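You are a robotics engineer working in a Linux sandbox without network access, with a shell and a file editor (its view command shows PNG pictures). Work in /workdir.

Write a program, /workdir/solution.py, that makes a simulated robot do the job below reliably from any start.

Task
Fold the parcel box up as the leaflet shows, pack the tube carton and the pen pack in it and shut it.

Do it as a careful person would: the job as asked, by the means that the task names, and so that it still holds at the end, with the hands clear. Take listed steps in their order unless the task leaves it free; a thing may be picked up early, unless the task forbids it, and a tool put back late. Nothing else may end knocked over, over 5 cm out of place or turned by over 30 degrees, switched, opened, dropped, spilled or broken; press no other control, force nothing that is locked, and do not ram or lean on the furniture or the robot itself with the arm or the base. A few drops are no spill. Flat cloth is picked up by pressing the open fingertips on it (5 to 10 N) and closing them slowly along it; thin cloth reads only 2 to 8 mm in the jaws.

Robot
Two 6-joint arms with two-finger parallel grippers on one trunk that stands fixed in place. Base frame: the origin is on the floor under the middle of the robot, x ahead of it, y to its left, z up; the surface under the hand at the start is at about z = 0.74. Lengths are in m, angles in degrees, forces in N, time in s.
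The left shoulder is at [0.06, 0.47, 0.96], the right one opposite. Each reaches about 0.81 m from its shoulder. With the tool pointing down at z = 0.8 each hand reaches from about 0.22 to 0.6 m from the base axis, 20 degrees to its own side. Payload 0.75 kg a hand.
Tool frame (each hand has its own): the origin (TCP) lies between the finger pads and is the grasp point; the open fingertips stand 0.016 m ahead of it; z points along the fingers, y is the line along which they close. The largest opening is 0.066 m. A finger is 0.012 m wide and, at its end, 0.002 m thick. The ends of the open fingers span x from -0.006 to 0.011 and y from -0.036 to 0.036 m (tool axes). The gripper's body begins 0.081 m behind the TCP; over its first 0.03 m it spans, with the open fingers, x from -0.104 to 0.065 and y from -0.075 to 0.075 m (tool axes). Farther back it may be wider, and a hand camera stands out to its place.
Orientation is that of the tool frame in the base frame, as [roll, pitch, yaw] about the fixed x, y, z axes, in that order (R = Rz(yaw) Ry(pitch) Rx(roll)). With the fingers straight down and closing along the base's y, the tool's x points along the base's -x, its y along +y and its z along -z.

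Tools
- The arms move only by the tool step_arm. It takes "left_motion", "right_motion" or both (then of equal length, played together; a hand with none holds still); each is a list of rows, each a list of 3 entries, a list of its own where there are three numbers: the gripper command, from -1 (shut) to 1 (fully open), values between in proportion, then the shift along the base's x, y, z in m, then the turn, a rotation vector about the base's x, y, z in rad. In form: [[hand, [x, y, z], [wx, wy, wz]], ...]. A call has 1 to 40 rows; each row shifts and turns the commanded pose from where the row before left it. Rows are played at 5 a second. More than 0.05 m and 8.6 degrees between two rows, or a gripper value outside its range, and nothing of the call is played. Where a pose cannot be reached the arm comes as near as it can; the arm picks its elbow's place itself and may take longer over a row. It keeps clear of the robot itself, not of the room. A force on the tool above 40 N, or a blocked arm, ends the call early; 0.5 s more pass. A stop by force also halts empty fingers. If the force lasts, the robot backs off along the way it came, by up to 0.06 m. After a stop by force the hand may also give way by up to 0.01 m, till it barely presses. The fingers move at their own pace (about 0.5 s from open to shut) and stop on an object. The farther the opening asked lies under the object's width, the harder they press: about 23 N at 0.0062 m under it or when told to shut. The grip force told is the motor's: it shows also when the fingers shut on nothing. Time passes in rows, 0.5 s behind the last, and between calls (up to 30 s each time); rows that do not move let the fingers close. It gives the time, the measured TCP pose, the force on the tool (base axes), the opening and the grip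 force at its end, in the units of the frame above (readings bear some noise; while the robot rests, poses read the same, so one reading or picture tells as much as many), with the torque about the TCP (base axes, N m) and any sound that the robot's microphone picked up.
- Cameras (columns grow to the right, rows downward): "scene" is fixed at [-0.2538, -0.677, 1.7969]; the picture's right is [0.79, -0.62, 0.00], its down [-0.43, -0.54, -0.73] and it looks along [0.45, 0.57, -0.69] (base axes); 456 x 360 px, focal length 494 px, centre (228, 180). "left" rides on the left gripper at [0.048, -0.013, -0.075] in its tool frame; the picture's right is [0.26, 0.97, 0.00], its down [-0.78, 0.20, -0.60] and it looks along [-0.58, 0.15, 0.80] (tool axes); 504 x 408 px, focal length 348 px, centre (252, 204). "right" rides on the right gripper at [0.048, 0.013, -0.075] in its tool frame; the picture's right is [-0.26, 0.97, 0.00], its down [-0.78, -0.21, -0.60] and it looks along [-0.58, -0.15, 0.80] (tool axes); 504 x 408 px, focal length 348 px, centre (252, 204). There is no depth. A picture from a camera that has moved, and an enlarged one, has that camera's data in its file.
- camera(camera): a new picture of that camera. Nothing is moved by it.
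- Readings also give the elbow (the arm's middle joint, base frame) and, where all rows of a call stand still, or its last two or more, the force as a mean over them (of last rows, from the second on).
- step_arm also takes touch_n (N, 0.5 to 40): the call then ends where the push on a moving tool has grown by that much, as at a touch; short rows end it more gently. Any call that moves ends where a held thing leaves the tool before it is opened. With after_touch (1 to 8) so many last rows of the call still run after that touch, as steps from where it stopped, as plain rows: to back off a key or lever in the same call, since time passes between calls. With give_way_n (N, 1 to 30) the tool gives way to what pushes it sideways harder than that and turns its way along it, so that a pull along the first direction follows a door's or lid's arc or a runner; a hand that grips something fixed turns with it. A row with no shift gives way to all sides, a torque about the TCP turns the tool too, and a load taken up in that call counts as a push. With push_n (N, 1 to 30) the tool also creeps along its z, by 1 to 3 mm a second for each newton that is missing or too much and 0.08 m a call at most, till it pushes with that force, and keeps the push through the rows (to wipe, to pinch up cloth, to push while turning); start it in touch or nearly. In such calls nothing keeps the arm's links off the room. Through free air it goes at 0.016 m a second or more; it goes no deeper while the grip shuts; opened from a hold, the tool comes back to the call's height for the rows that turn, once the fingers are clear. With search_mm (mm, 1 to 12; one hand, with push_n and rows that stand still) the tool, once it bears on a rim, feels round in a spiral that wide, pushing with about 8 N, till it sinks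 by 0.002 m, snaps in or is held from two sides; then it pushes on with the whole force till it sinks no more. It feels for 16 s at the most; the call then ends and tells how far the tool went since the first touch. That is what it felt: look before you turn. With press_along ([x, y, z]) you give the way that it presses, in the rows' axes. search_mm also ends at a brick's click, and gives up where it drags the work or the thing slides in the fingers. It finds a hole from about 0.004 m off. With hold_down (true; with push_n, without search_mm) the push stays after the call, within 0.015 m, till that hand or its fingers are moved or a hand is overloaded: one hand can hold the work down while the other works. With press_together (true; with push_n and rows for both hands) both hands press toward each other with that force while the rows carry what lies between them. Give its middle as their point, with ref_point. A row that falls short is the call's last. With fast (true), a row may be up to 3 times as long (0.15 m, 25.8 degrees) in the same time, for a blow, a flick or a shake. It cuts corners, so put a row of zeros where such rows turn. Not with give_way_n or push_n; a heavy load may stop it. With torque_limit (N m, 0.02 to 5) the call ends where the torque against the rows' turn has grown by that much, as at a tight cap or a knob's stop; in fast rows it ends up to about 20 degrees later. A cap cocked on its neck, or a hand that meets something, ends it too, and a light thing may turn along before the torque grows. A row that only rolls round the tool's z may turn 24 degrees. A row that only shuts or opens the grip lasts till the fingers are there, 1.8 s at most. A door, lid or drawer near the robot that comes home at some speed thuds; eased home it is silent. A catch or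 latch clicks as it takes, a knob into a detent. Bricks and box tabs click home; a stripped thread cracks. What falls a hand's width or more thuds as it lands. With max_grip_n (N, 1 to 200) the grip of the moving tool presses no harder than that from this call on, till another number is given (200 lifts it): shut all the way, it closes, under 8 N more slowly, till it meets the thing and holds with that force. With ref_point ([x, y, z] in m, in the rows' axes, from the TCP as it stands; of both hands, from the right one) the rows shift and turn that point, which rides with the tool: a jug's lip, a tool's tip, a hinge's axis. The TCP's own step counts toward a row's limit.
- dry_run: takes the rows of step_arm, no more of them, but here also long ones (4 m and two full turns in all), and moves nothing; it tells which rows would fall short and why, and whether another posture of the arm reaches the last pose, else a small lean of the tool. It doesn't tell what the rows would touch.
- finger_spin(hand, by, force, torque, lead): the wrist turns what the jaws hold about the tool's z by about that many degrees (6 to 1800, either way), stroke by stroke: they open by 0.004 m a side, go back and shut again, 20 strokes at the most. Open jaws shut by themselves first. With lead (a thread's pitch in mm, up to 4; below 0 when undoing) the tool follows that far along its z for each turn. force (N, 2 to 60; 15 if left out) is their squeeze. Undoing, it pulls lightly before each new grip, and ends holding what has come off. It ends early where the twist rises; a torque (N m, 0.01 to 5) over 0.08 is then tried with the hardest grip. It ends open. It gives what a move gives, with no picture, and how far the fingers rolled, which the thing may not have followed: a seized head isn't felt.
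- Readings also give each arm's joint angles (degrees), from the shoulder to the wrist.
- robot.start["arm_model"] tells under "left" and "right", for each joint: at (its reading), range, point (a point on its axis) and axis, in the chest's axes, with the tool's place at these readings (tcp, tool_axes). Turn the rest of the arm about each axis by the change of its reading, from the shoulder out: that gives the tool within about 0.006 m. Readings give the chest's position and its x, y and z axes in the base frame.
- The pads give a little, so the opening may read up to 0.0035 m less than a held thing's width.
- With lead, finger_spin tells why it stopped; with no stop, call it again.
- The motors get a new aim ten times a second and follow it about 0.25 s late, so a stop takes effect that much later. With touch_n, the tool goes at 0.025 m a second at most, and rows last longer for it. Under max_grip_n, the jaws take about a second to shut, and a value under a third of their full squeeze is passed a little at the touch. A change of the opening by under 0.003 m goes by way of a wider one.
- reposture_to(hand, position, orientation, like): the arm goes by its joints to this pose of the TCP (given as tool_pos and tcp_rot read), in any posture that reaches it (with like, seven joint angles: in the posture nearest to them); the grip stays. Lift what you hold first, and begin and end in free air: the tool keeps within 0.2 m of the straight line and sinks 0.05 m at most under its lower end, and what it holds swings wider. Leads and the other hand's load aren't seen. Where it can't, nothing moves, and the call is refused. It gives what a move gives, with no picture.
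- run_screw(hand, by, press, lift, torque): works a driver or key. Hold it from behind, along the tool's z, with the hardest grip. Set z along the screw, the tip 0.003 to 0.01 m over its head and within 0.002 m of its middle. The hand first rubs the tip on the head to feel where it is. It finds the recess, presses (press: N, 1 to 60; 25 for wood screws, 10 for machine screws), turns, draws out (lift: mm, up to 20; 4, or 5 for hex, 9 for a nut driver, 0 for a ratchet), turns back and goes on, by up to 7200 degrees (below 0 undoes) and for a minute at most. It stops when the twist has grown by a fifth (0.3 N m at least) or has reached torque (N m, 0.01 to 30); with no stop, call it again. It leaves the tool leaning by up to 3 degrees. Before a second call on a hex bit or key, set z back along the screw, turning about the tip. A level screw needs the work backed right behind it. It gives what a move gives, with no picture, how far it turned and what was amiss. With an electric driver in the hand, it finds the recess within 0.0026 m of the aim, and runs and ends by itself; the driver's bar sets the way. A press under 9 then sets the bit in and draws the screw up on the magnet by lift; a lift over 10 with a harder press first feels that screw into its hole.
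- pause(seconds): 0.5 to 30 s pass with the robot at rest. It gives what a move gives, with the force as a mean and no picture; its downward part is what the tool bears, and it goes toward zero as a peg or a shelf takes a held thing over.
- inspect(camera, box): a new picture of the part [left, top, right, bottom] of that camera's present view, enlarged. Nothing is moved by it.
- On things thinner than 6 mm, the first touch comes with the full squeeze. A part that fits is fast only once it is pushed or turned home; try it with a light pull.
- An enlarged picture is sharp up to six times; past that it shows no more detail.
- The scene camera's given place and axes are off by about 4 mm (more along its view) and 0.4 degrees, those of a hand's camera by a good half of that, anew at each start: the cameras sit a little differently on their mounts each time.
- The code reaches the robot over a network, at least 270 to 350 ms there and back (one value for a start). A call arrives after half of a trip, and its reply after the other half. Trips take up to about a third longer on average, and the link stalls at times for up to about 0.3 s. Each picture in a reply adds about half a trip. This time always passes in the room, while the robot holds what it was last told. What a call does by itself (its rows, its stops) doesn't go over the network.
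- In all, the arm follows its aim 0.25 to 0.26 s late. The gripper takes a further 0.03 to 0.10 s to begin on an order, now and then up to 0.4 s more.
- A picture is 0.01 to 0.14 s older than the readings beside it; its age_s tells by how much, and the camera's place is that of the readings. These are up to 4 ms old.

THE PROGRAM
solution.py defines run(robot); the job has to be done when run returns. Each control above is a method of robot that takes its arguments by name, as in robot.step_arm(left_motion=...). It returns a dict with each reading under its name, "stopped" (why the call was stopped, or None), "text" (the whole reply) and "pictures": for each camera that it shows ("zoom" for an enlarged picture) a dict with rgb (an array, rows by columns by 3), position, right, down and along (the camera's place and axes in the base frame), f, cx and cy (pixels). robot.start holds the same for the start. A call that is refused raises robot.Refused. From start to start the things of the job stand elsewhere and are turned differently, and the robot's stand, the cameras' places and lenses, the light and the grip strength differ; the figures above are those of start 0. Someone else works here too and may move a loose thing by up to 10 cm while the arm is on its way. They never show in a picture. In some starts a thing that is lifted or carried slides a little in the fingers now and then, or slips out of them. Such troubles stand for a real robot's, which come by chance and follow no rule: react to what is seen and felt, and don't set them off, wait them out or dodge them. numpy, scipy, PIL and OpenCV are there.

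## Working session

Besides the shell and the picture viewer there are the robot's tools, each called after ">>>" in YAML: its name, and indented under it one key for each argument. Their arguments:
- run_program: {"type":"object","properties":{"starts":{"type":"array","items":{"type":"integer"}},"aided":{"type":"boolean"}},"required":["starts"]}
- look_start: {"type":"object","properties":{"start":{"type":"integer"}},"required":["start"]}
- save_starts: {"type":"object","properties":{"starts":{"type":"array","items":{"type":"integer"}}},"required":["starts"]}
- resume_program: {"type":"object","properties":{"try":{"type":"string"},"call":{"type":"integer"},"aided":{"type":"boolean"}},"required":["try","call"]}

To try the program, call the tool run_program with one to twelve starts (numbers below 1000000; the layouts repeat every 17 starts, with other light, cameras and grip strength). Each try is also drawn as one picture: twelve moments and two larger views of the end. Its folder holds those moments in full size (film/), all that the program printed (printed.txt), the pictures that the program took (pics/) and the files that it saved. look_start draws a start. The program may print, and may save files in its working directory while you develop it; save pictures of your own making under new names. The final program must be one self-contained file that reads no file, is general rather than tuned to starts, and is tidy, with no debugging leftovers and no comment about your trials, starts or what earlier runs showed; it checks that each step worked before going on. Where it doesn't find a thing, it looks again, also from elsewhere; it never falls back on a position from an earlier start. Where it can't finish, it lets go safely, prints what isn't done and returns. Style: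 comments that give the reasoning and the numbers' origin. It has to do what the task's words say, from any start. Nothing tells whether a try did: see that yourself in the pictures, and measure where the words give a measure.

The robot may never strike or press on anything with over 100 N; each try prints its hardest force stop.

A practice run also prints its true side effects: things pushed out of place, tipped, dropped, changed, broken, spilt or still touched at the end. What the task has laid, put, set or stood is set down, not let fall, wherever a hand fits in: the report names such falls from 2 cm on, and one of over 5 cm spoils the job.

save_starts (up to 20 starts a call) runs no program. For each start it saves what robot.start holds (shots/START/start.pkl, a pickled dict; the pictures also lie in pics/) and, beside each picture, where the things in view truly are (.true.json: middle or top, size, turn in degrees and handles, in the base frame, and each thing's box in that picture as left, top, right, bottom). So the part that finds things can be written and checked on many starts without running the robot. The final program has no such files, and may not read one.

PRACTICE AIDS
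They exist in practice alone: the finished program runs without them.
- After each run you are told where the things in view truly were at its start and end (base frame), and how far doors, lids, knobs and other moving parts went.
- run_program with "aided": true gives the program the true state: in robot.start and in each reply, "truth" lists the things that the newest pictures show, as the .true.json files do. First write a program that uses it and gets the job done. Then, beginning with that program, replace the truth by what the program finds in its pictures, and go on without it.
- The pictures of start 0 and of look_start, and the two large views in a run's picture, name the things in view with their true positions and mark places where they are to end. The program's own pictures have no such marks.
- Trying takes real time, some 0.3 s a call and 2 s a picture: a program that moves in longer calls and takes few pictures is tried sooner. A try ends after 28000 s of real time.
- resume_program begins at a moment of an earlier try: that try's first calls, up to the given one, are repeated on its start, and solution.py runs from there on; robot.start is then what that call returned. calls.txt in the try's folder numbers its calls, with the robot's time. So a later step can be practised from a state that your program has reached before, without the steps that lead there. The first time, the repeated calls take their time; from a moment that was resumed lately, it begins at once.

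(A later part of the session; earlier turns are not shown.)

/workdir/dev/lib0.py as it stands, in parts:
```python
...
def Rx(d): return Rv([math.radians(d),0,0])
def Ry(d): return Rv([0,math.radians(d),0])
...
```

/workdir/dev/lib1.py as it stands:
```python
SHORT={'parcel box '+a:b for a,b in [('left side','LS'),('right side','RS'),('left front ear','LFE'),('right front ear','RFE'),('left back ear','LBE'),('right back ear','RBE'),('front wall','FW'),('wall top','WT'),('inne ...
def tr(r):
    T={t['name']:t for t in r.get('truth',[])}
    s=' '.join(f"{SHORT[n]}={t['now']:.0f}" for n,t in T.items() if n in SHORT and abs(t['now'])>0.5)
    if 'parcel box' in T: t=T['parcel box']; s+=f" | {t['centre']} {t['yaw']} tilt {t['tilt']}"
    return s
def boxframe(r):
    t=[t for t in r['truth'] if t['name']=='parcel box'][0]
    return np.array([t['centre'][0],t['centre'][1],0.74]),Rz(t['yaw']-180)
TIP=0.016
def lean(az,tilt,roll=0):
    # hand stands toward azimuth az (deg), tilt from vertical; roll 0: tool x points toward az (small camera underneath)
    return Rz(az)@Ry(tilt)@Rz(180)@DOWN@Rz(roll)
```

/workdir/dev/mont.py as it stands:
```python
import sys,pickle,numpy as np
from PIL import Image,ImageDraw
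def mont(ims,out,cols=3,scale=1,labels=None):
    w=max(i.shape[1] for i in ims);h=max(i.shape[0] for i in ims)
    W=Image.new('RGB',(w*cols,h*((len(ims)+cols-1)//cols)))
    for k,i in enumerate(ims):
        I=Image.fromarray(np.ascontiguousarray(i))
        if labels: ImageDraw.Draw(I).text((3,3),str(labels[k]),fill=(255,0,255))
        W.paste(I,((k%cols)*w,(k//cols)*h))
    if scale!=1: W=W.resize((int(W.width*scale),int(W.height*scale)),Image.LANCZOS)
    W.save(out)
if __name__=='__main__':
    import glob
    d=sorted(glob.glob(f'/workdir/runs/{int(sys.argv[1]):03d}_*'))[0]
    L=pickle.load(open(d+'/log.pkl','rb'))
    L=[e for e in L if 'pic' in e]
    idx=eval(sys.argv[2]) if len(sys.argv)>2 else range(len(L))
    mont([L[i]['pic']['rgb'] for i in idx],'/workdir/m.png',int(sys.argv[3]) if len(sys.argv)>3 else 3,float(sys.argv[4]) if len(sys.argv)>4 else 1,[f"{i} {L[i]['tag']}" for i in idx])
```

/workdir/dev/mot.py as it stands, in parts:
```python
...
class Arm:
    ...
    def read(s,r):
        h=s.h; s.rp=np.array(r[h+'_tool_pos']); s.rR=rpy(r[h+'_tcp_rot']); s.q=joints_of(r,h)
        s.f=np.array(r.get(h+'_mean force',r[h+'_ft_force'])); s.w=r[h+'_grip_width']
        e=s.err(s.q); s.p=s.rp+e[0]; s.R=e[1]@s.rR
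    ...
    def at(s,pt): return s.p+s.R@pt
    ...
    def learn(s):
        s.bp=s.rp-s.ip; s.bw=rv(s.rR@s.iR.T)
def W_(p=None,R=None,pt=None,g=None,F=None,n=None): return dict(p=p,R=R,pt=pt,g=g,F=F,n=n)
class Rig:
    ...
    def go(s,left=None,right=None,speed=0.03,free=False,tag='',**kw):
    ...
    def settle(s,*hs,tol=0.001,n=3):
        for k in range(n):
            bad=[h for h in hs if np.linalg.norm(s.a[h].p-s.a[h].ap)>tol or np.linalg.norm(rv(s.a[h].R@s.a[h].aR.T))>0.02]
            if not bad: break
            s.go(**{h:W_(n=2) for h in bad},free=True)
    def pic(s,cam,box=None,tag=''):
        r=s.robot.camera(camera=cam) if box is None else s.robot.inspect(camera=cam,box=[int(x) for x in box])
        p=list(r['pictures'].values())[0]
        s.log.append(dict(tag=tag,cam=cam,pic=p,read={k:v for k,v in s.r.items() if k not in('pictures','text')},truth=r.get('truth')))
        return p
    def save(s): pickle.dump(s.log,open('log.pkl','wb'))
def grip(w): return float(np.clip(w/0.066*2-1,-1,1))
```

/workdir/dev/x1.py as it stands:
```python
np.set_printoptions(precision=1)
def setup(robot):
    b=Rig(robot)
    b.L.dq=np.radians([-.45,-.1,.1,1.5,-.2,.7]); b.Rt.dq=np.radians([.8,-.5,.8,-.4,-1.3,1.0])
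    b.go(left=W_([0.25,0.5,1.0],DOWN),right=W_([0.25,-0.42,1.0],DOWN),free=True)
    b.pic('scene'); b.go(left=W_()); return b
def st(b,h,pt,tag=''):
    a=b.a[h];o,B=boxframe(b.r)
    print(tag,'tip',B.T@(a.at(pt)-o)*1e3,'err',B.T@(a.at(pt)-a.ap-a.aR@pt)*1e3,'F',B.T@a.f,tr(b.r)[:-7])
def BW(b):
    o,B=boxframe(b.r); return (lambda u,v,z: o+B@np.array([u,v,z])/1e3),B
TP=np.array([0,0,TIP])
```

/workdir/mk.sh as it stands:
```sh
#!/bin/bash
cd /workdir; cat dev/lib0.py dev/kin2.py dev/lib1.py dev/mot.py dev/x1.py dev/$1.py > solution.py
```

>>> run_program:
  starts: [1]
  aided: true

```text
start 1: the program ran to its end; ended at 158 s after 49 calls; force stops 0; side effects: post box is still touched; picture: runs/017_start1/film.png
truly, at the start (base frame, m): parcel box middle [0.424, 0.027, 0.741], turned 172.0 degrees; tube carton middle [0.349, 0.321, 0.749], turned -64.0 degrees; parcel box inside top [0.424, 0.025, 0.743], turned 172.0 degrees; pen pack middle [0.441, -0.358, 0.749], turned 44.0 degrees; parcel box right front ear middle [0.326, 0.148, 0.741], turned to -0.0 degrees (shut 90.0, open 0.0); parcel box inner wall middle [0.445, 0.181, 0.741], turned to 0.0 degrees (shut 90.0, open 0.0); parcel box wall top middle [0.442, 0.156, 0.741], turned to -0.0 degrees (shut 90.0, open 0.0); parcel box front wall middle [0.438, 0.13, 0.741], turned to -0.0 degrees (shut 90.0, open 0.0); parcel box right lid wing middle [0.294, -0.164, 0.741], turned to 0.0 degrees (shut 90.0, open 0.0); parcel box lid middle [0.398, -0.175, 0.741], turned to 0.0 degrees (shut 90.0, open 0.0); parcel box back wall middle [0.411, -0.077, 0.741], turned to -0.0 degrees (shut 90.0, open 0.0); parcel box left front ear middle [0.552, 0.117, 0.741], turned to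 -0.0 degrees (shut 90.0, open 0.0); parcel box lid flap middle [0.385, -0.269, 0.741], turned to 0.0 degrees (shut 90.0, open 0.0); parcel box left lid wing middle [0.501, -0.191, 0.741], turned to 0.0 degrees (shut 90.0, open 0.0); parcel box left side middle [0.538, 0.012, 0.741], turned to 0.0 degrees (shut 90.0, open 0.0); parcel box left back ear middle [0.524, -0.091, 0.741], turned to 0.0 degrees (shut 90.0, open 0.0)
truly, at the end (base frame, m): parcel box middle [0.433, 0.032, 0.741], turned 169.0 degrees; tube carton middle [0.349, 0.321, 0.749], turned -64.0 degrees; parcel box inside top [0.433, 0.03, 0.743], turned 169.0 degrees; pen pack middle [0.441, -0.358, 0.749], turned 44.0 degrees; parcel box right side middle [0.321, 0.053, 0.744], turned to 5.9 degrees (shut 90.0, open 0.0); parcel box back wall middle [0.414, -0.07, 0.742], turned to 0.3 degrees (shut 90.0, open 0.0); parcel box left back ear middle [0.526, -0.091, 0.742], turned to 0.4 degrees (shut 90.0, open 0.0); parcel box left side middle [0.545, 0.011, 0.742], turned to 0.2 degrees (shut 90.0, open 0.0); parcel box right back ear middle [0.302, -0.048, 0.744], turned to 0.1 degrees (shut 90.0, open 0.0); parcel box lid middle [0.395, -0.168, 0.742], turned to -0.3 degrees (shut 90.0, open 0.0); parcel box front wall middle [0.453, 0.135, 0.742], turned to 0.3 degrees (shut 90.0, open 0.0); parcel box left lid wing middle [0.497, -0.19, 0.742], turned to -0.0 degrees (shut 90.0, open 0.0); parcel box wall top middle [0.458, 0.16, 0.742], turned to -0.0 degrees (shut 90.0, open 0.0); parcel box left front ear middle [0.565, 0.116, 0.742], turned to -0.0 degrees (shut 90.0, open 0.0); parcel box inner wall middle [0.462, 0.185, 0.742], turned to -0.0 degrees (shut 90.0, open 0.0); parcel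 box right lid wing middle [0.292, -0.151, 0.742], turned to -0.0 degrees (shut 90.0, open 0.0)
truly, parts that move: parcel box right front ear turns from 90 (shut) to 0 (open) degrees: -0 at the start, -0 to -0 on the way, -0 at the end; parcel box inner wall turns from 90 (shut) to 0 (open) degrees: 0 at the start, 0 to 0 on the way, -0 at the end; parcel box wall top turns from 90 (shut) to 0 (open) degrees: -0 at the start, -0 to -0 on the way, -0 at the end; parcel box front wall turns from 90 (shut) to 0 (open) degrees: -0 at the start, -0 to 0.3 on the way, 0.3 at the end; parcel box right lid wing turns from 90 (shut) to 0 (open) degrees: 0 at the start, 0 to 0 on the way, -0 at the end; parcel box lid turns from 90 (shut) to 0 (open) degrees: 0 at the start, -0.4 to 0 on the way, -0.3 at the end; parcel box back wall turns from 90 (shut) to 0 (open) degrees: -0 at the start, -0 to 0.3 on the way, 0.3 at the end; parcel box left front ear turns from 90 (shut) to 0 (open) degrees: -0 at the start, -0 to -0 on the way, -0 at the end
edge tip [-135.7   19.5    2.6] err [3.1 0.8 0.6] F [-15.2   3.2   5.8]  | [0.426, 0.028, 0.741] 172.0
8 tip [-134.7   20.6    5.5] err [ 4.5  3.  -2.1] F [-14.5   1.1  -4.7] RS=4 | [0.427, 0.029, 0.741] 172.0
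16 tip [-135.1   21.5    9.9] err [ 4.   4.1 -3.9] F [-12.2   3.3  -3.5] RS=9 | [0.428, 0.029, 0.741] 172.0
24 tip [-117.    21.9   24.1] err [20.2  7.8  4.3] F [ 0.4 -0.5 -0.8]  | [0.428, 0.03, 0.741] 171.0
edge tip [-134.4   16.5    2.2] err [ 2.2 -1.5  0.2] F [-24.1   8.6   9.5]  | [0.428, 0.032, 0.741] 171.0
8 tip [-133.7   18.     3. ] err [ 3.5  0.1 -4.6] F [-22.4   5.2  -3.4] RS=1 | [0.429, 0.032, 0.741] 171.0
16 tip [-134.3   16.7    7.6] err [ 6.3  4.4 -6.2] F [-18.9   4.4  -3.8] RS=7 | [0.433, 0.032, 0.741] 169.0
24 tip [-134.1   17.    13. ] err [ 5.5  4.7 -6.8] F [-18.8   5.6  -2.8] RS=14 | [0.434, 0.032, 0.741] 169.0
32 tip [-131.7   17.2   21.4] err [ 5.   4.9 -4.1] F [-14.3   4.8  -2.4] RS=25 | [0.434, 0.032, 0.741] 169.0
40 tip [-105.    23.8   34.8] err [28.2 11.3  4.1] F [ 1.1 -0.5 -1.8] RS=6 | [0.434, 0.032, 0.741] 169.0
48 tip [-109.3   19.3   39.4] err [19.6  6.7  4. ] F [ 0.4  1.2 -1.3] RS=6 | [0.434, 0.032, 0.741] 169.0
60 tip [-114.2   11.7   35.5] err [ 2.9 -1.3  1.6] F [-2.4  2.5  1. ] RS=6 | [0.434, 0.032, 0.741] 169.0
60 RS=6 [-1.   0.6  0.5]RS=6  RS=6 
90 RS=6 [-2.4  2.6  0.4]RS=6  RS=6 
110 RS=6 [-2.8  3.4  0.2]RS=6  RS=6 
130 RS=6 [-3.   2.6  0.9]RS=6  RS=6 
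150 RS=6 [-2.2  1.6  1. ]RS=6  RS=6 
170 RS=6 [-2.8  2.8  1.3]RS=6  RS=6 
178 RS=6 [-0.5  0.4  1.3]RS=6  RS=6 
    RS=6 | [0.433, 0.032, 0.741] 1
```

```bash
cd /workdir
cat > dev/e11.py <<'EOF'
def run(robot):
  b=setup(robot)
  try:
    W,B=BW(b); V=40
    def arc(a,r,o=1.3): a=math.radians(a); return W(-(91.3+r*math.cos(a)+o*math.sin(a)),V,3.5+r*math.sin(a)-o*math.cos(a))
    def zp(tag): b.pic('left',[140,170,400,380],tag)
    for k,(tilt,Fz,Fin) in enumerate(((8,6,9),(6,6,14))):
        W,B=BW(b)
        Rr=lambda a:B@Ry(a)@lean(180,tilt,-90); R=Rr(0); w=0.05; sg=np.sign(-(B@lean(180,8,-90))[2,1]); pt=np.array([0,(w/2+0.001)*sg,TIP])
        b.go(right=W_(W(20,-60,20),lean(-100,40),TP,-1) if k==0 else None,left=[W_(W(-146,V,40),R,pt,grip(w),F=[0,0,0]),W_(W(-146,V,10),pt=pt)],free=True); b.settle('left')
        if k==0: b.go(right=[W_(W(20,-60,7),pt=TP),W_(F=[0,0,-18])],speed=0.004)
        b.go(left=[W_(W(-142,V,2),pt=pt),W_(F=[0,0,-Fz])],speed=0.003)
        b.go(left=[W_(F=B@[Fz*.8,0,-Fz]),W_(W(-137,V,2),pt=pt),W_(F=B@[Fin,0,-Fz],n=4)],right=[W_(n=3),W_(F=B@[-Fin*.5,0,-18],n=4)],speed=0.003);st(b,'left',pt,'edge')
        b.pic('left',None,'edge')
        rad=lambda a:B@[Fin*math.cos(math.radians(a)),0,2-Fin*math.sin(math.radians(a))]
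        b.go(left=[W_(F=rad(0),n=2)])
        for a in(8,16,24,32,40,48):
            b.go(left=[W_(arc(a,45.5),Rr(a),pt=pt,F=rad(a))],speed=0.002);st(b,'left',pt,str(a))
            if a in(16,32,48):b.pic('left',None,str(a))
            if (B.T@(b.L.at(pt)-arc(a,45.5)))[0]>0.01: break
        else: break
    else: return
    b.go(left=[W_(arc(48,47),pt=pt,F=[0,0,0]),W_(arc(48,55),pt=pt),W_(W(-148,V,30),Rr(0),pt),W_(W(-146,V,6),pt=pt)],right=W_(F=[0,0,-18]),speed=0.004);st(b,'left',pt,'rel')
    b.go(left=[W_(W(-137,V,5),pt=pt)]+[W_(arc(a,42-a/8),pt=pt) for a in(15,30,45,60)],speed=0.003);st(b,'left',pt,'60')
    if not 'RS=' in tr(b.r) or float(tr(b.r).split('RS=')[1].split()[0])<30: return
    cur=60
    for top in(60,90,110,130,150,170,178):
        b.go(left=[W_(arc(a,34),pt=pt) for a in list(range(cur,top,10))+[top]],speed=0.006);s=tr(b.r).split('|')[0]+str(B.T@b.L.f)
        cur=max(20,top-80)
        b.go(left=[W_(arc(a,34),pt=pt) for a in range(top,cur-1,-10)]+[W_(W(-140,V,15),pt=pt)],speed=0.01);s+=tr(b.r).split('|')[0]
        b.r=robot.pause(seconds=5);print(top,s,tr(b.r).split('|')[0])
    b.r=robot.pause(seconds=20);print('   ',tr(b.r)[:30])
  finally: b.save()
EOF
./mk.sh e11
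```

```text
(no output)
```

>>> run_program:
  starts: [1]
  aided: true

```text
start 1: the program ran to its end; ended at 43 s after 27 calls; force stops 0; side effects: post box is still touched; picture: runs/018_start1/film.png
truly, at the start (base frame, m): parcel box middle [0.424, 0.027, 0.741], turned 172.0 degrees; tube carton middle [0.349, 0.321, 0.749], turned -64.0 degrees; parcel box inside top [0.424, 0.025, 0.743], turned 172.0 degrees; pen pack middle [0.441, -0.358, 0.749], turned 44.0 degrees; parcel box right front ear middle [0.326, 0.148, 0.741], turned to -0.0 degrees (shut 90.0, open 0.0); parcel box inner wall middle [0.445, 0.181, 0.741], turned to 0.0 degrees (shut 90.0, open 0.0); parcel box wall top middle [0.442, 0.156, 0.741], turned to -0.0 degrees (shut 90.0, open 0.0); parcel box front wall middle [0.438, 0.13, 0.741], turned to -0.0 degrees (shut 90.0, open 0.0); parcel box right lid wing middle [0.294, -0.164, 0.741], turned to 0.0 degrees (shut 90.0, open 0.0); parcel box lid middle [0.398, -0.175, 0.741], turned to 0.0 degrees (shut 90.0, open 0.0); parcel box back wall middle [0.411, -0.077, 0.741], turned to -0.0 degrees (shut 90.0, open 0.0); parcel box left front ear middle [0.552, 0.117, 0.741], turned to -0.0 degrees (shut 90.0, open 0.0); parcel box lid flap middle [0.385, -0.269, 0.741], turned to 0.0 degrees (shut 90.0, open 0.0); parcel box left lid wing middle [0.501, -0.191, 0.741], turned to 0.0 degrees (shut 90.0, open 0.0); parcel box left side middle [0.538, 0.012, 0.741], turned to 0.0 degrees (shut 90.0, open 0.0); parcel box left back ear middle [0.524, -0.091, 0.741], turned to 0.0 degrees (shut 90.0, open 0.0)
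truly, at the end (base frame, m): parcel box middle [0.431, 0.028, 0.741], turned 170.0 degrees; tube carton middle [0.349, 0.321, 0.749], turned -64.0 degrees; pen pack middle [0.441, -0.358, 0.749], turned 44.0 degrees; parcel box back wall middle [0.413, -0.074, 0.742], turned to 0.3 degrees (shut 90.0, open 0.0); parcel box right front ear middle [0.338, 0.154, 0.743], turned to -0.0 degrees (shut 90.0, open 0.0); parcel box right side middle [0.319, 0.049, 0.743], turned to 4.5 degrees (shut 90.0, open 0.0); parcel box left back ear middle [0.525, -0.094, 0.742], turned to 0.2 degrees (shut 90.0, open 0.0); parcel box front wall middle [0.45, 0.131, 0.742], turned to -0.0 degrees (shut 90.0, open 0.0); parcel box wall top middle [0.455, 0.156, 0.742], turned to -0.0 degrees (shut 90.0, open 0.0); parcel box left side middle [0.544, 0.008, 0.742], turned to 0.2 degrees (shut 90.0, open 0.0); parcel box inner wall middle [0.459, 0.181, 0.742], turned to -0.0 degrees (shut 90.0, open 0.0); parcel box lid middle [0.395, -0.172, 0.742], turned to -0.3 degrees (shut 90.0, open 0.0); parcel box right back ear middle [0.301, -0.053, 0.743], turned to 0.1 degrees (shut 90.0, open 0.0); parcel box left lid wing middle [0.497, -0.193, 0.742], turned to 0.0 degrees (shut 90.0, open 0.0); parcel box right lid wing middle [0.292, -0.156, 0.742], turned to 0.0 degrees (shut 90.0, open 0.0); parcel box left front ear middle [0.563, 0.113, 0.742], turned to -0.0 degrees (shut 90.0, open 0.0)
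truly, parts that move: parcel box right front ear turns from 90 (shut) to 0 (open) degrees: -0 at the start, -0 to -0 on the way, -0 at the end; parcel box inner wall turns from 90 (shut) to 0 (open) degrees: 0 at the start, 0 to 0 on the way, -0 at the end; parcel box wall top turns from 90 (shut) to 0 (open) degrees: -0 at the start, -0 to -0 on the way, -0 at the end; parcel box front wall turns from 90 (shut) to 0 (open) degrees: -0 at the start, -0 to -0 on the way, -0 at the end; parcel box right lid wing turns from 90 (shut) to 0 (open) degrees: 0 at the start, 0 to 0 on the way, 0 at the end; parcel box lid turns from 90 (shut) to 0 (open) degrees: 0 at the start, -0.3 to 0 on the way, -0.3 at the end; parcel box back wall turns from 90 (shut) to 0 (open) degrees: -0 at the start, -0 to 0.3 on the way, 0.3 at the end; parcel box left front ear turns from 90 (shut) to 0 (open) degrees: -0 at the start, -0 to -0 on the way, -0 at the end
edge tip [-135.7   40.6    2.5] err [2.2 1.7 0.5] F [-8.9  0.3  7.7]  | [0.425, 0.028, 0.741] 172.0
8 tip [-135.3   41.9    9.6] err [3.  3.1 1. ] F [-9.8  4.8 -2. ] RS=9 | [0.426, 0.028, 0.741] 172.0
16 tip [-117.4   49.    18.5] err [19.8 10.2  3.7] F [-2.7  2.1  0. ]  | [0.426, 0.028, 0.741] 172.0
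edge tip [-134.9   38.7    2.5] err [ 2.  -0.3  0.5] F [-14.4   2.9   9.3]  | [0.426, 0.029, 0.741] 172.0
8 tip [-134.8   39.1    8.6] err [7.  4.6 0.1] F [-14.7   5.   -1.2] RS=8 | [0.43, 0.028, 0.741] 170.0
16 tip [-134.2   39.8   13.7] err [ 7.4  5.4 -1. ] F [-15.7   4.4   0.6] RS=15 | [0.431, 0.028, 0.741] 170.0
24 tip [-112.    53.2   22.5] err [27.6 18.7  1.7] F [-2.   3.1  1.4] RS=4 | [0.431, 0.028, 0.741] 170.0
```

```bash
cd /workdir && python3 dev/mont.py 18 "[1,2,3,4]" 2 1
```

```text
(no output)
```

View /workdir/m.png

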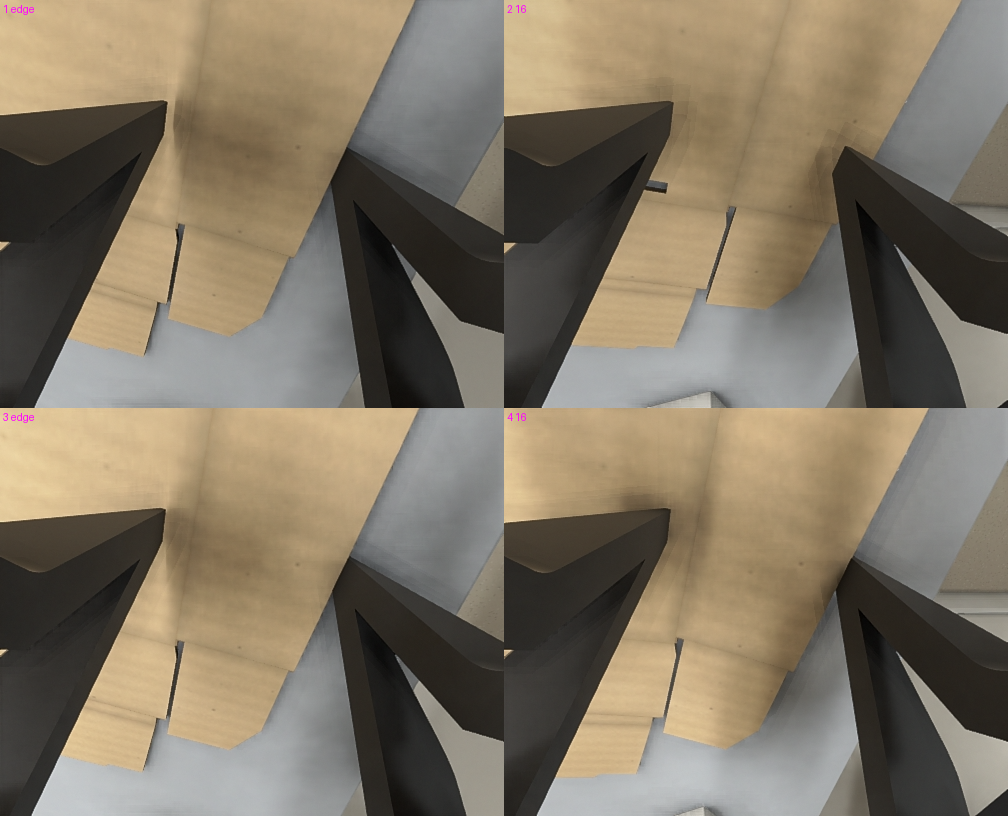

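```bash
cd /workdir
cat > dev/e11.py <<'EOF'
def ang(b,n):
    s=' '+tr(b.r); return float(s.split(' '+n+'=')[1].split()[0]) if ' '+n+'=' in s else 0
def run(robot):
  b=setup(robot)
  try:
    W,B=BW(b); V=20
    def arc(a,r,o=1.3): a=math.radians(a); return W(-(91.3+r*math.cos(a)+o*math.sin(a)),V,3+r*math.sin(a)-o*math.cos(a))
    for k,(tilt,Fz,Fin) in enumerate(((8,8,11),(8,8,14),(8,8,14))):
        W,B=BW(b)
        R=B@lean(180,tilt,-90); w=0.05; sg=np.sign(-(B@lean(180,8,-90))[2,1]); pt=np.array([0,(w/2+0.001)*sg,TIP])
        b.go(right=W_(W(20,-60,20),lean(-100,40),TP,-1) if k==0 else None,left=[W_(W(-146,V,40),R,pt,grip(w),F=[0,0,0]),W_(W(-146,V,10),pt=pt)],free=True); b.settle('left')
        if k==0: b.go(right=[W_(W(20,-60,7),pt=TP),W_(F=[0,0,-18])],speed=0.004)
        b.go(left=[W_(W(-142,V,2),pt=pt),W_(F=[0,0,-Fz])],speed=0.003)
        b.go(left=[W_(F=B@[Fz*.8,0,-Fz]),W_(W(-137,V,2),pt=pt),W_(F=B@[Fin,0,-Fz],n=4)],right=[W_(n=3),W_(F=B@[-Fin*.5,0,-18],n=4)],speed=0.003);st(b,'left',pt,'edge')
        rad=lambda a:B@[Fin*math.cos(math.radians(a))*min(1,1.5-a/45),0,0]
        b.go(left=[W_(arc(a,45.5),pt=pt,F=rad(a),n=1) for a in(5,15,25,35,45)]+[W_(arc(60,38),pt=pt,F=[0,0,0],n=1)],right=[W_(n=3),W_(F=[0,0,-18],n=3)]);st(b,'left',pt,'fast')
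        if ang(b,'RS')>35: break
    else: return
    cur=60
    for top in(60,90,110,130,150,170,178):
        b.go(left=[W_(arc(a,34),pt=pt) for a in list(range(cur,top,10))+[top]],speed=0.006);s=tr(b.r).split('|')[0]+str(B.T@b.L.f)
        cur=max(20,top-80)
        b.go(left=[W_(arc(a,34),pt=pt) for a in range(top,cur-1,-10)]+[W_(W(-140,V,15),pt=pt)],speed=0.01);s+=tr(b.r).split('|')[0]
        b.r=robot.pause(seconds=5);print(top,s,tr(b.r).split('|')[0])
    b.r=robot.pause(seconds=20);print('   ',tr(b.r)[:30])
  finally: b.save()
EOF
./mk.sh e11
```

```text
(no output)
```

>>> run_program:
  starts: [1]
  aided: true

```text
start 1: the program ran to its end; ended at 47 s after 25 calls; force stops 0; side effects: post box is still touched; picture: runs/019_start1/film.png
truly, at the start (base frame, m): parcel box middle [0.424, 0.027, 0.741], turned 172.0 degrees; tube carton middle [0.349, 0.321, 0.749], turned -64.0 degrees; parcel box inside top [0.424, 0.025, 0.743], turned 172.0 degrees; pen pack middle [0.441, -0.358, 0.749], turned 44.0 degrees; parcel box right front ear middle [0.326, 0.148, 0.741], turned to -0.0 degrees (shut 90.0, open 0.0); parcel box inner wall middle [0.445, 0.181, 0.741], turned to 0.0 degrees (shut 90.0, open 0.0); parcel box wall top middle [0.442, 0.156, 0.741], turned to -0.0 degrees (shut 90.0, open 0.0); parcel box front wall middle [0.438, 0.13, 0.741], turned to -0.0 degrees (shut 90.0, open 0.0); parcel box right lid wing middle [0.294, -0.164, 0.741], turned to 0.0 degrees (shut 90.0, open 0.0); parcel box lid middle [0.398, -0.175, 0.741], turned to 0.0 degrees (shut 90.0, open 0.0); parcel box back wall middle [0.411, -0.077, 0.741], turned to -0.0 degrees (shut 90.0, open 0.0); parcel box left front ear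 middle [0.552, 0.117, 0.741], turned to -0.0 degrees (shut 90.0, open 0.0); parcel box lid flap middle [0.385, -0.269, 0.741], turned to 0.0 degrees (shut 90.0, open 0.0); parcel box left lid wing middle [0.501, -0.191, 0.741], turned to 0.0 degrees (shut 90.0, open 0.0); parcel box left side middle [0.538, 0.012, 0.741], turned to 0.0 degrees (shut 90.0, open 0.0); parcel box left back ear middle [0.524, -0.091, 0.741], turned to 0.0 degrees (shut 90.0, open 0.0)
truly, at the end (base frame, m): parcel box middle [0.428, 0.03, 0.741], turned 171.0 degrees; tube carton middle [0.349, 0.321, 0.749], turned -64.0 degrees; parcel box inside top [0.428, 0.028, 0.743], turned 171.0 degrees; pen pack middle [0.441, -0.358, 0.749], turned 44.0 degrees; parcel box back wall middle [0.412, -0.073, 0.742], turned to 0.3 degrees (shut 90.0, open 0.0); parcel box right side middle [0.315, 0.047, 0.742], turned to 0.1 degrees (shut 90.0, open 0.0); parcel box left back ear middle [0.525, -0.09, 0.742], turned to 0.2 degrees (shut 90.0, open 0.0); parcel box right front ear middle [0.331, 0.152, 0.742], turned to -0.0 degrees (shut 90.0, open 0.0); parcel box left side middle [0.541, 0.013, 0.742], turned to 0.2 degrees (shut 90.0, open 0.0); parcel box front wall middle [0.444, 0.133, 0.742], turned to 0.1 degrees (shut 90.0, open 0.0); parcel box lid middle [0.398, -0.171, 0.742], turned to -0.4 degrees (shut 90.0, open 0.0); parcel box right back ear middle [0.3, -0.056, 0.742], turned to 0.3 degrees (shut 90.0, open 0.0); parcel box wall top middle [0.448, 0.158, 0.742], turned to -0.0 degrees (shut 90.0, open 0.0); parcel box left lid wing middle [0.5, -0.19, 0.742], turned to 0.0 degrees (shut 90.0, open 0.0); parcel box inner wall middle [0.451, 0.183, 0.742], turned to -0.0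 degrees (shut 90.0, open 0.0); parcel box right lid wing middle [0.294, -0.159, 0.742], turned to -0.0 degrees (shut 90.0, open 0.0)
truly, parts that move: parcel box right front ear turns from 90 (shut) to 0 (open) degrees: -0 at the start, -0 to -0 on the way, -0 at the end; parcel box inner wall turns from 90 (shut) to 0 (open) degrees: 0 at the start, 0 to 0 on the way, -0 at the end; parcel box wall top turns from 90 (shut) to 0 (open) degrees: -0 at the start, -0 to -0 on the way, -0 at the end; parcel box front wall turns from 90 (shut) to 0 (open) degrees: -0 at the start, -0 to 0.1 on the way, 0.1 at the end; parcel box right lid wing turns from 90 (shut) to 0 (open) degrees: 0 at the start, 0 to 0 on the way, -0 at the end; parcel box lid turns from 90 (shut) to 0 (open) degrees: 0 at the start, -0.4 to 0 on the way, -0.4 at the end; parcel box back wall turns from 90 (shut) to 0 (open) degrees: -0 at the start, -0 to 0.3 on the way, 0.3 at the end; parcel box left front ear turns from 90 (shut) to 0 (open) degrees: -0 at the start, -0 to -0 on the way, -0 at the end
edge tip [-136.3   18.8    2.5] err [2.6 0.  0.5] F [-11.2   1.2  11.8]  | [0.426, 0.028, 0.741] 172.0
fast tip [-113.1   17.9   37.2] err [-0.   0.2  1.9] F [-1.6  2.4  0.9]  | [0.426, 0.029, 0.741] 172.0
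edge tip [-134.6   20.7    2.6] err [2.4 0.7 0.6] F [-18.2   6.3  15.9]  | [0.426, 0.029, 0.741] 172.0
fast tip [-110.8   20.1   35. ] err [ 1.6  0.3 -0.3] F [-2.   2.3  0.6]  | [0.427, 0.029, 0.741] 172.0
edge tip [-134.9   20.6    2.3] err [2.1 0.6 0.3] F [-12.5   1.5   6.4]  | [0.427, 0.029, 0.741] 172.0
fast tip [-111.4   17.8   38.9] err [1.2 0.9 3.6] F [-2.1  2.3 -0.1]  | [0.428, 0.03, 0.741] 171.0
```

```bash
cd /workdir
cat > dev/e11.py <<'EOF'
def ang(b,n):
    s=' '+tr(b.r); return float(s.split(' '+n+'=')[1].split()[0]) if ' '+n+'=' in s else 0
def run(robot):
  b=setup(robot)
  try:
    W,B=BW(b); V=20
    def arc(a,r,o=1.3): a=math.radians(a); return W(-(91.3+r*math.cos(a)+o*math.sin(a)),V,3+r*math.sin(a)-o*math.cos(a))
    T=[(8,0,8,10,15),(16,0,8,10,15),(24,0,8,10,15),(8,6,8,10,15),(8,-6,8,10,15),(16,6,8,10,15),(16,-6,8,10,15),(4,0,8,10,15),(8,0,14,10,15),(8,0,8,6,15),(8,0,8,18,15),(6,0,8,20,30),(6,0,8,20,30),(6,0,8,20,30),(6,0,8,20,30)]
    for k,(tilt,side,Fz,Fin,top) in enumerate(T):
        W,B=BW(b)
        R=B@Rx(side)@lean(180,tilt,-90); w=0.06; sg=np.sign(-(B@lean(180,8,-90))[2,1]); pt=np.array([0,(w/2+0.001)*sg,TIP])
        b.go(right=W_(W(20,-60,20),lean(-100,40),TP,-1) if k==0 else W_(F=[0,0,-18]),left=[W_(F=[0,0,0]),W_(W(-146,V,25),R,pt,grip(w)),W_(W(-146,V,10),pt=pt)],free=k==0); b.L.learn(); b.settle('left')
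        if k==0: b.go(right=[W_(W(20,-60,7),pt=TP),W_(F=[0,0,-18])],speed=0.004)
        if ang(b,'RS')>=4: break
        b.go(left=[W_(W(-140,V,2),pt=pt),W_(F=[0,0,-Fz])],speed=0.003)
        b.go(left=[W_(F=B@[Fz*.8,0,-Fz]),W_(W(-137,V,2),pt=pt),W_(F=B@[max(Fin,Fz*1.2),0,-Fz],n=4)],right=[W_(n=3),W_(F=B@[-Fin*.5,0,-18],n=4)],speed=0.003)
        s=f'{T[k][:4]} {(B.T@(b.L.at(pt)-W(0,0,0))*1e3)[[0,2]]}'
        rad=lambda a:B@[Fin*math.cos(math.radians(a)),0,0]
        b.go(left=[W_(F=rad(0),n=4)])
        for a in range(4,45,4):
            b.go(left=[W_(arc(a,45.5),pt=pt,F=rad(a),n=4)])
            if (B.T@(b.L.at(pt)-W(-91.3,0,0)))[0]>-0.045*math.cos(math.radians(a))+0.007: s+=' slip';break
            s+=f" {ang(b,'RS'):.0f}"
            if ang(b,'RS')>=top-2: s+=' OK'; b.go(left=W_(W(-137,V,3),pt=pt,F=[0,0,0],n=8)) if top<20 else None;break
        print(s)
    else: return
    b.go(left=[W_(W(-142,V,2),pt=pt),W_(F=[0,0,-3]),W_(W(-136,V,2),pt=pt),W_(F=B@[7,0,-3]),W_(F=B@[6,0,0])]+[W_(arc(a,44.5-a/12)-[0,0,.003],pt=pt,F=B@[6-a/10,0,0]) for a in(10,20,30,40,50,60)],speed=0.002);st(b,'left',pt,'60')
    if ang(b,'RS')<30: return
    cur=60;s=''
    for top in(60,90,110,130,150,170,178):
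        b.go(left=[W_(arc(a,34),pt=pt) for a in list(range(cur,top,10))+[top]],speed=0.006);s+=f"{ang(b,'RS')}({(B.T@b.L.f)[[0,2]]})->"
        cur=max(20,top-80)
        b.go(left=[W_(arc(a,34),pt=pt) for a in range(top,cur-1,-10)]+[W_(W(-140,V,15),pt=pt)],speed=0.01);s+=f"{ang(b,'RS')},"
        b.r=robot.pause(seconds=5);s+=f"{ang(b,'RS')} | "
    b.r=robot.pause(seconds=20);print(s,tr(b.r)[:30])
  finally: b.save()
EOF
./mk.sh e11
```

```text
(no output)
```

>>> run_program:
  starts: [1]
  aided: true

```text
start 1: the program crashed; ended at 46 s after 25 calls; force stops 0; side effects: post box is still touched; picture: runs/020_start1/film.png
truly, at the start (base frame, m): parcel box middle [0.424, 0.027, 0.741], turned 172.0 degrees; tube carton middle [0.349, 0.321, 0.749], turned -64.0 degrees; parcel box inside top [0.424, 0.025, 0.743], turned 172.0 degrees; pen pack middle [0.441, -0.358, 0.749], turned 44.0 degrees; parcel box right front ear middle [0.326, 0.148, 0.741], turned to -0.0 degrees (shut 90.0, open 0.0); parcel box inner wall middle [0.445, 0.181, 0.741], turned to 0.0 degrees (shut 90.0, open 0.0); parcel box wall top middle [0.442, 0.156, 0.741], turned to -0.0 degrees (shut 90.0, open 0.0); parcel box front wall middle [0.438, 0.13, 0.741], turned to -0.0 degrees (shut 90.0, open 0.0); parcel box right lid wing middle [0.294, -0.164, 0.741], turned to 0.0 degrees (shut 90.0, open 0.0); parcel box lid middle [0.398, -0.175, 0.741], turned to 0.0 degrees (shut 90.0, open 0.0); parcel box back wall middle [0.411, -0.077, 0.741], turned to -0.0 degrees (shut 90.0, open 0.0); parcel box left front ear middle [0.552, 0.117, 0.741], turned to -0.0 degrees (shut 90.0, open 0.0); parcel box lid flap middle [0.385, -0.269, 0.741],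 turned to 0.0 degrees (shut 90.0, open 0.0); parcel box left lid wing middle [0.501, -0.191, 0.741], turned to 0.0 degrees (shut 90.0, open 0.0); parcel box left side middle [0.538, 0.012, 0.741], turned to 0.0 degrees (shut 90.0, open 0.0); parcel box left back ear middle [0.524, -0.091, 0.741], turned to 0.0 degrees (shut 90.0, open 0.0)
truly, at the end (base frame, m): parcel box middle [0.428, 0.03, 0.741], turned 172.0 degrees; tube carton middle [0.349, 0.321, 0.749], turned -64.0 degrees; parcel box inside top [0.428, 0.029, 0.743], turned 172.0 degrees; pen pack middle [0.441, -0.358, 0.749], turned 44.0 degrees; parcel box back wall middle [0.413, -0.073, 0.741], turned to 0.2 degrees (shut 90.0, open 0.0); parcel box right side middle [0.315, 0.047, 0.742], turned to 0.7 degrees (shut 90.0, open 0.0); parcel box right front ear middle [0.331, 0.152, 0.742], turned to -0.0 degrees (shut 90.0, open 0.0); parcel box left back ear middle [0.526, -0.089, 0.742], turned to 0.3 degrees (shut 90.0, open 0.0); parcel box left side middle [0.541, 0.014, 0.742], turned to 0.2 degrees (shut 90.0, open 0.0); parcel box front wall middle [0.443, 0.133, 0.742], turned to -0.0 degrees (shut 90.0, open 0.0); parcel box lid middle [0.399, -0.171, 0.742], turned to -0.2 degrees (shut 90.0, open 0.0); parcel box wall top middle [0.447, 0.159, 0.742], turned to -0.0 degrees (shut 90.0, open 0.0); parcel box right back ear middle [0.3, -0.056, 0.742], turned to 0.2 degrees (shut 90.0, open 0.0); parcel box inner wall middle [0.451, 0.184, 0.742], turned to -0.0 degrees (shut 90.0, open 0.0); parcel box left lid wing middle [0.502, -0.189, 0.742], turned to 0.0 degrees (shut 90.0, open 0.0); parcel box right lid wing middle [0.295, -0.159, 0.742], turned to 0.0 degrees (shut 90.0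, open 0.0)
truly, parts that move: parcel box right front ear turns from 90 (shut) to 0 (open) degrees: -0 at the start, -0 to -0 on the way, -0 at the end; parcel box inner wall turns from 90 (shut) to 0 (open) degrees: 0 at the start, 0 to 0 on the way, -0 at the end; parcel box wall top turns from 90 (shut) to 0 (open) degrees: -0 at the start, -0 to -0 on the way, -0 at the end; parcel box front wall turns from 90 (shut) to 0 (open) degrees: -0 at the start, -0 to -0 on the way, -0 at the end; parcel box right lid wing turns from 90 (shut) to 0 (open) degrees: 0 at the start, 0 to 0 on the way, 0 at the end; parcel box lid turns from 90 (shut) to 0 (open) degrees: 0 at the start, -0.2 to 0 on the way, -0.2 at the end; parcel box back wall turns from 90 (shut) to 0 (open) degrees: -0 at the start, -0 to 0.2 on the way, 0.2 at the end; parcel box left front ear turns from 90 (shut) to 0 (open) degrees: -0 at the start, -0 to -0 on the way, -0 at the end
(8, 0, 8, 10) [-138.6    2.5] 2 6 8 slip
(16, 0, 8, 10) [-135.8    2.7] 1 4 slip
Traceback (most recent call last):
  File "solution.py", line 195, in run
    b.go(right=W_(W(20,-60,20),lean(-100,40),TP,-1) if k==0 else W_(F=[0,0,-18]),left=[W_(F=[0,0,0]),W_(W(-146,V,25),R,pt,grip(w)),W_(W(-146,V,10),pt=pt)],free=k==0); b.L.learn(); b.settle('left')
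    ~~~~^^^^^^^^^^^^^^^^^^^^^^^^^^^^^^^^^^^^^^^^^^^^^^^^^^^^^^^^^^^^^^^^^^^^^^^^^^^^^^^^^^^^^^^^^^^^^^^^^^^^^^^^^^^^^^^^^^^^^^^^^^^^^^^^^^^^^^^^^^^^^^^^^^^^^^^^^^^^^
  File "solution.py", line 146, in go
    if w is not None: m[h]=s.rows(s.a[h],[w] if isinstance(w,dict) else w,speed)
                           ~~~~~~^^^^^^^^^^^^^^^^^^^^^^^^^^^^^^^^^^^^^^^^^^^^^^^
  File "solution.py", line 141, in rows
    out.append(a.row(P0+(P1-P0)*k/n-R@pt,R,g0+(g1-g0)*k/n,F0+(F1-F0)*k/n))
               ~~~~~^^^^^^^^^^^^^^^^^^^^^^^^^^^^^^^^^^^^^^^^^^^^^^^^^^^^^
  File "solution.py", line 114, in row
    if q is None or (q<QLIM[:,0]+0.03).any() or (q>QLIM[:,1]-0.03).any(): raise RuntimeError(f'unreachable {s.h} {p} {q if q is None else np.degrees(q)}')
                                                                          ^^^^^^^^^^^^^^^^^^^^^^^^^^^^^^^^^^^^^^^^^^^^^^^^^^^^^^^^^^^^^^^^^^^^^^^^^^^^^^^^
RuntimeError: unreachable left [0.3 0.1 0.8] [ -66.9   32.   101.9   34.2   38.3 -174.6]
```

```bash
cd /workdir && cat >> dev/x1.py <<'EOF'
def ang(b,n):
    return {SHORT.get(t['name']):t.get('now') for t in b.r['truth']}.get(n,np.nan)
EOF
cat > dev/e11.py <<'EOF'
def run(robot):
  b=setup(robot)
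  try:
    W,B=BW(b); V=20
    def arc(a,r,o=1.3): a=math.radians(a); return W(-(91.3+r*math.cos(a)+o*math.sin(a)),V,3+r*math.sin(a)-o*math.cos(a))
    T=[(8,0,8,10,10),(8,0,8,18,10),(3,0,8,10,10),(16,0,8,10,10),(8,6,8,10,10),(8,-6,8,10,10),(25,0,8,10,10)]
    for k,(tilt,side,Fz,Fin,top) in enumerate(T):
        W,B=BW(b)
        R=B@Rx(side)@lean(180,tilt,90); w=0.06; sg=np.sign(-(B@lean(180,8,90))[2,1]); pt=np.array([0,(w/2+0.001)*sg,TIP])
        b.go(right=W_(W(20,-60,20),lean(-100,40),TP,-1) if k==0 else W_(F=[0,0,-18]),left=[W_(F=[0,0,0]),W_(W(-146,V,25),R,pt,grip(w)),W_(W(-146,V,10),pt=pt)],free=k==0); b.L.learn(); b.settle('left')
        if k==0: b.go(right=[W_(W(20,-60,7),pt=TP),W_(F=[0,0,-18])],speed=0.004)
        if ang(b,'RS')>=4: break
        b.go(left=[W_(W(-140,V,2),pt=pt),W_(F=[0,0,-Fz])],speed=0.003)
        b.go(left=[W_(F=B@[Fz*.8,0,-Fz]),W_(W(-137,V,2),pt=pt),W_(F=B@[max(Fin,Fz*1.2),0,-Fz],n=4)],right=[W_(n=3),W_(F=B@[-Fin*.5,0,-18],n=4)],speed=0.003)
        tip=lambda:(B.T@(b.L.at(pt)-W(0,0,0))*1e3)
        s=f'{T[k][:4]} {tip()[[0,2]]}'
        rad=lambda a:B@[Fin*math.cos(math.radians(a)),0,0]
        b.go(left=[W_(F=rad(0),n=3),W_(arc(top,45.5),pt=pt,F=rad(top),n=5)])
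        s+=f" {tip()[[0,2]]} F{B.T@b.L.f} w{b.L.w*1e3:.1f}:"
        for i in range(7):
            s+=f" {ang(b,'RS'):.1f}"
            if ang(b,'RS')<1.5: break
            b.r=robot.pause(seconds=1); b.L.read(b.r)
        print(s,tip()[[0,2]])
        if ang(b,'RS')>2: b.go(left=W_(W(-137,V,3),pt=pt,F=[0,0,0],n=8))
  finally: b.save()
EOF
./mk.sh e11
```

```text
(no output)
```

>>> run_program:
  starts: [1]
  aided: true

```text
start 1: the program ran to its end; ended at 198 s after 103 calls; force stops 0; side effects: post box is still touched; post box right side is still touched; picture: runs/021_start1/film.png
truly, at the start (base frame, m): parcel box middle [0.424, 0.027, 0.741], turned 172.0 degrees; tube carton middle [0.349, 0.321, 0.749], turned -64.0 degrees; parcel box inside top [0.424, 0.025, 0.743], turned 172.0 degrees; pen pack middle [0.441, -0.358, 0.749], turned 44.0 degrees; parcel box right front ear middle [0.326, 0.148, 0.741], turned to -0.0 degrees (shut 90.0, open 0.0); parcel box inner wall middle [0.445, 0.181, 0.741], turned to 0.0 degrees (shut 90.0, open 0.0); parcel box wall top middle [0.442, 0.156, 0.741], turned to -0.0 degrees (shut 90.0, open 0.0); parcel box front wall middle [0.438, 0.13, 0.741], turned to -0.0 degrees (shut 90.0, open 0.0); parcel box right lid wing middle [0.294, -0.164, 0.741], turned to 0.0 degrees (shut 90.0, open 0.0); parcel box lid middle [0.398, -0.175, 0.741], turned to 0.0 degrees (shut 90.0, open 0.0); parcel box back wall middle [0.411, -0.077, 0.741], turned to -0.0 degrees (shut 90.0, open 0.0); parcel box left front ear middle [0.552, 0.117, 0.741], turned to -0.0 degrees (shut 90.0, open 0.0); parcel box lid flap middle [0.385, -0.269, 0.741], turned to 0.0 degrees (shut 90.0, open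 0.0); parcel box left lid wing middle [0.501, -0.191, 0.741], turned to 0.0 degrees (shut 90.0, open 0.0); parcel box left side middle [0.538, 0.012, 0.741], turned to 0.0 degrees (shut 90.0, open 0.0); parcel box left back ear middle [0.524, -0.091, 0.741], turned to 0.0 degrees (shut 90.0, open 0.0)
truly, at the end (base frame, m): parcel box middle [0.442, 0.027, 0.741], turned 165.0 degrees; tube carton middle [0.349, 0.321, 0.749], turned -64.0 degrees; parcel box inside top [0.442, 0.026, 0.743], turned 165.0 degrees; pen pack middle [0.441, -0.358, 0.749], turned 44.0 degrees; parcel box right side middle [0.332, 0.056, 0.742], turned to 1.2 degrees (shut 90.0, open 0.0); parcel box back wall middle [0.416, -0.074, 0.742], turned to 0.3 degrees (shut 90.0, open 0.0); parcel box right front ear middle [0.359, 0.159, 0.742], turned to -0.0 degrees (shut 90.0, open 0.0); parcel box left back ear middle [0.526, -0.102, 0.742], turned to 0.3 degrees (shut 90.0, open 0.0); parcel box left side middle [0.553, -0.001, 0.742], turned to 0.2 degrees (shut 90.0, open 0.0); parcel box right back ear middle [0.306, -0.044, 0.742], turned to 0.2 degrees (shut 90.0, open 0.0); parcel box lid middle [0.391, -0.169, 0.742], turned to -0.3 degrees (shut 90.0, open 0.0); parcel box front wall middle [0.468, 0.128, 0.742], turned to -0.0 degrees (shut 90.0, open 0.0); parcel box left lid wing middle [0.491, -0.199, 0.742], turned to 0.0 degrees (shut 90.0, open 0.0); parcel box wall top middle [0.475, 0.153, 0.742], turned to -0.0 degrees (shut 90.0, open 0.0); parcel box inner wall middle [0.481, 0.178, 0.742], turned to -0.0 degrees (shut 90.0, open 0.0); parcel box right lid wing middle [0.289, -0.146, 0.742], turned to -0.0 degrees (shut 90.0, open 0.0)
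truly, parts that move: parcel box right front ear turns from 90 (shut) to 0 (open) degrees: -0 at the start, -0 to -0 on the way, -0 at the end; parcel box inner wall turns from 90 (shut) to 0 (open) degrees: 0 at the start, 0 to 0 on the way, -0 at the end; parcel box wall top turns from 90 (shut) to 0 (open) degrees: -0 at the start, -0 to -0 on the way, -0 at the end; parcel box front wall turns from 90 (shut) to 0 (open) degrees: -0 at the start, -0 to -0 on the way, -0 at the end; parcel box right lid wing turns from 90 (shut) to 0 (open) degrees: 0 at the start, 0 to 0 on the way, -0 at the end; parcel box lid turns from 90 (shut) to 0 (open) degrees: 0 at the start, -0.3 to 0 on the way, -0.3 at the end; parcel box back wall turns from 90 (shut) to 0 (open) degrees: -0 at the start, -0 to 0.3 on the way, 0.3 at the end; parcel box left front ear turns from 90 (shut) to 0 (open) degrees: -0 at the start, -0 to -0 on the way, -0 at the end
(8, 0, 8, 10) [-138.1    2.5] [-133.6    7.6] F[-7.  -0.2 -3.6] w61.2: 6.1 6.9 7.5 8.1 8.6 9.1 9.6 [-132.4   10.4]
(8, 0, 8, 18) [-135.     2.8] [-129.     4.6] F[-14.6   3.8  -4.3] w62.4: 2.5 3.6 4.5 5.2 5.9 6.5 7.0 [-124.7    8.6]
(3, 0, 8, 10) [-136.3    2.4] [-135.3    6.2] F[-8.2  1.2 -3.9] w61.4: 5.7 6.9 7.6 8.2 8.7 9.2 9.7 [-133.4    9.6]
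(16, 0, 8, 10) [-138.4    2.7] [-134.7    6.8] F[-7.1 -0.4 -5.3] w61.3: 6.5 7.3 7.9 8.5 9.0 9.5 9.9 [-133.4    9.9]
(8, 6, 8, 10) [-135.6    2.8] [-134.5    8. ] F[-7.3  0.4 -4.8] w61.4: 7.9 8.6 9.2 9.8 10.4 10.8 11.3 [-133.    10.9]
(8, -6, 8, 10) [-138.9    3.2] [-135.1    6.9] F[-7.2 -0.6 -4.2] w61.5: 5.9 7.0 7.7 8.2 8.8 9.1 9.5 [-133.4   10.3]
(25, 0, 8, 10) [-136.6    3.1] [-134.7    6. ] F[-9.9  0.9 -4.2] w61.8: 4.5 5.2 5.8 6.3 6.9 7.3 7.8 [-133.4    8.8]
```

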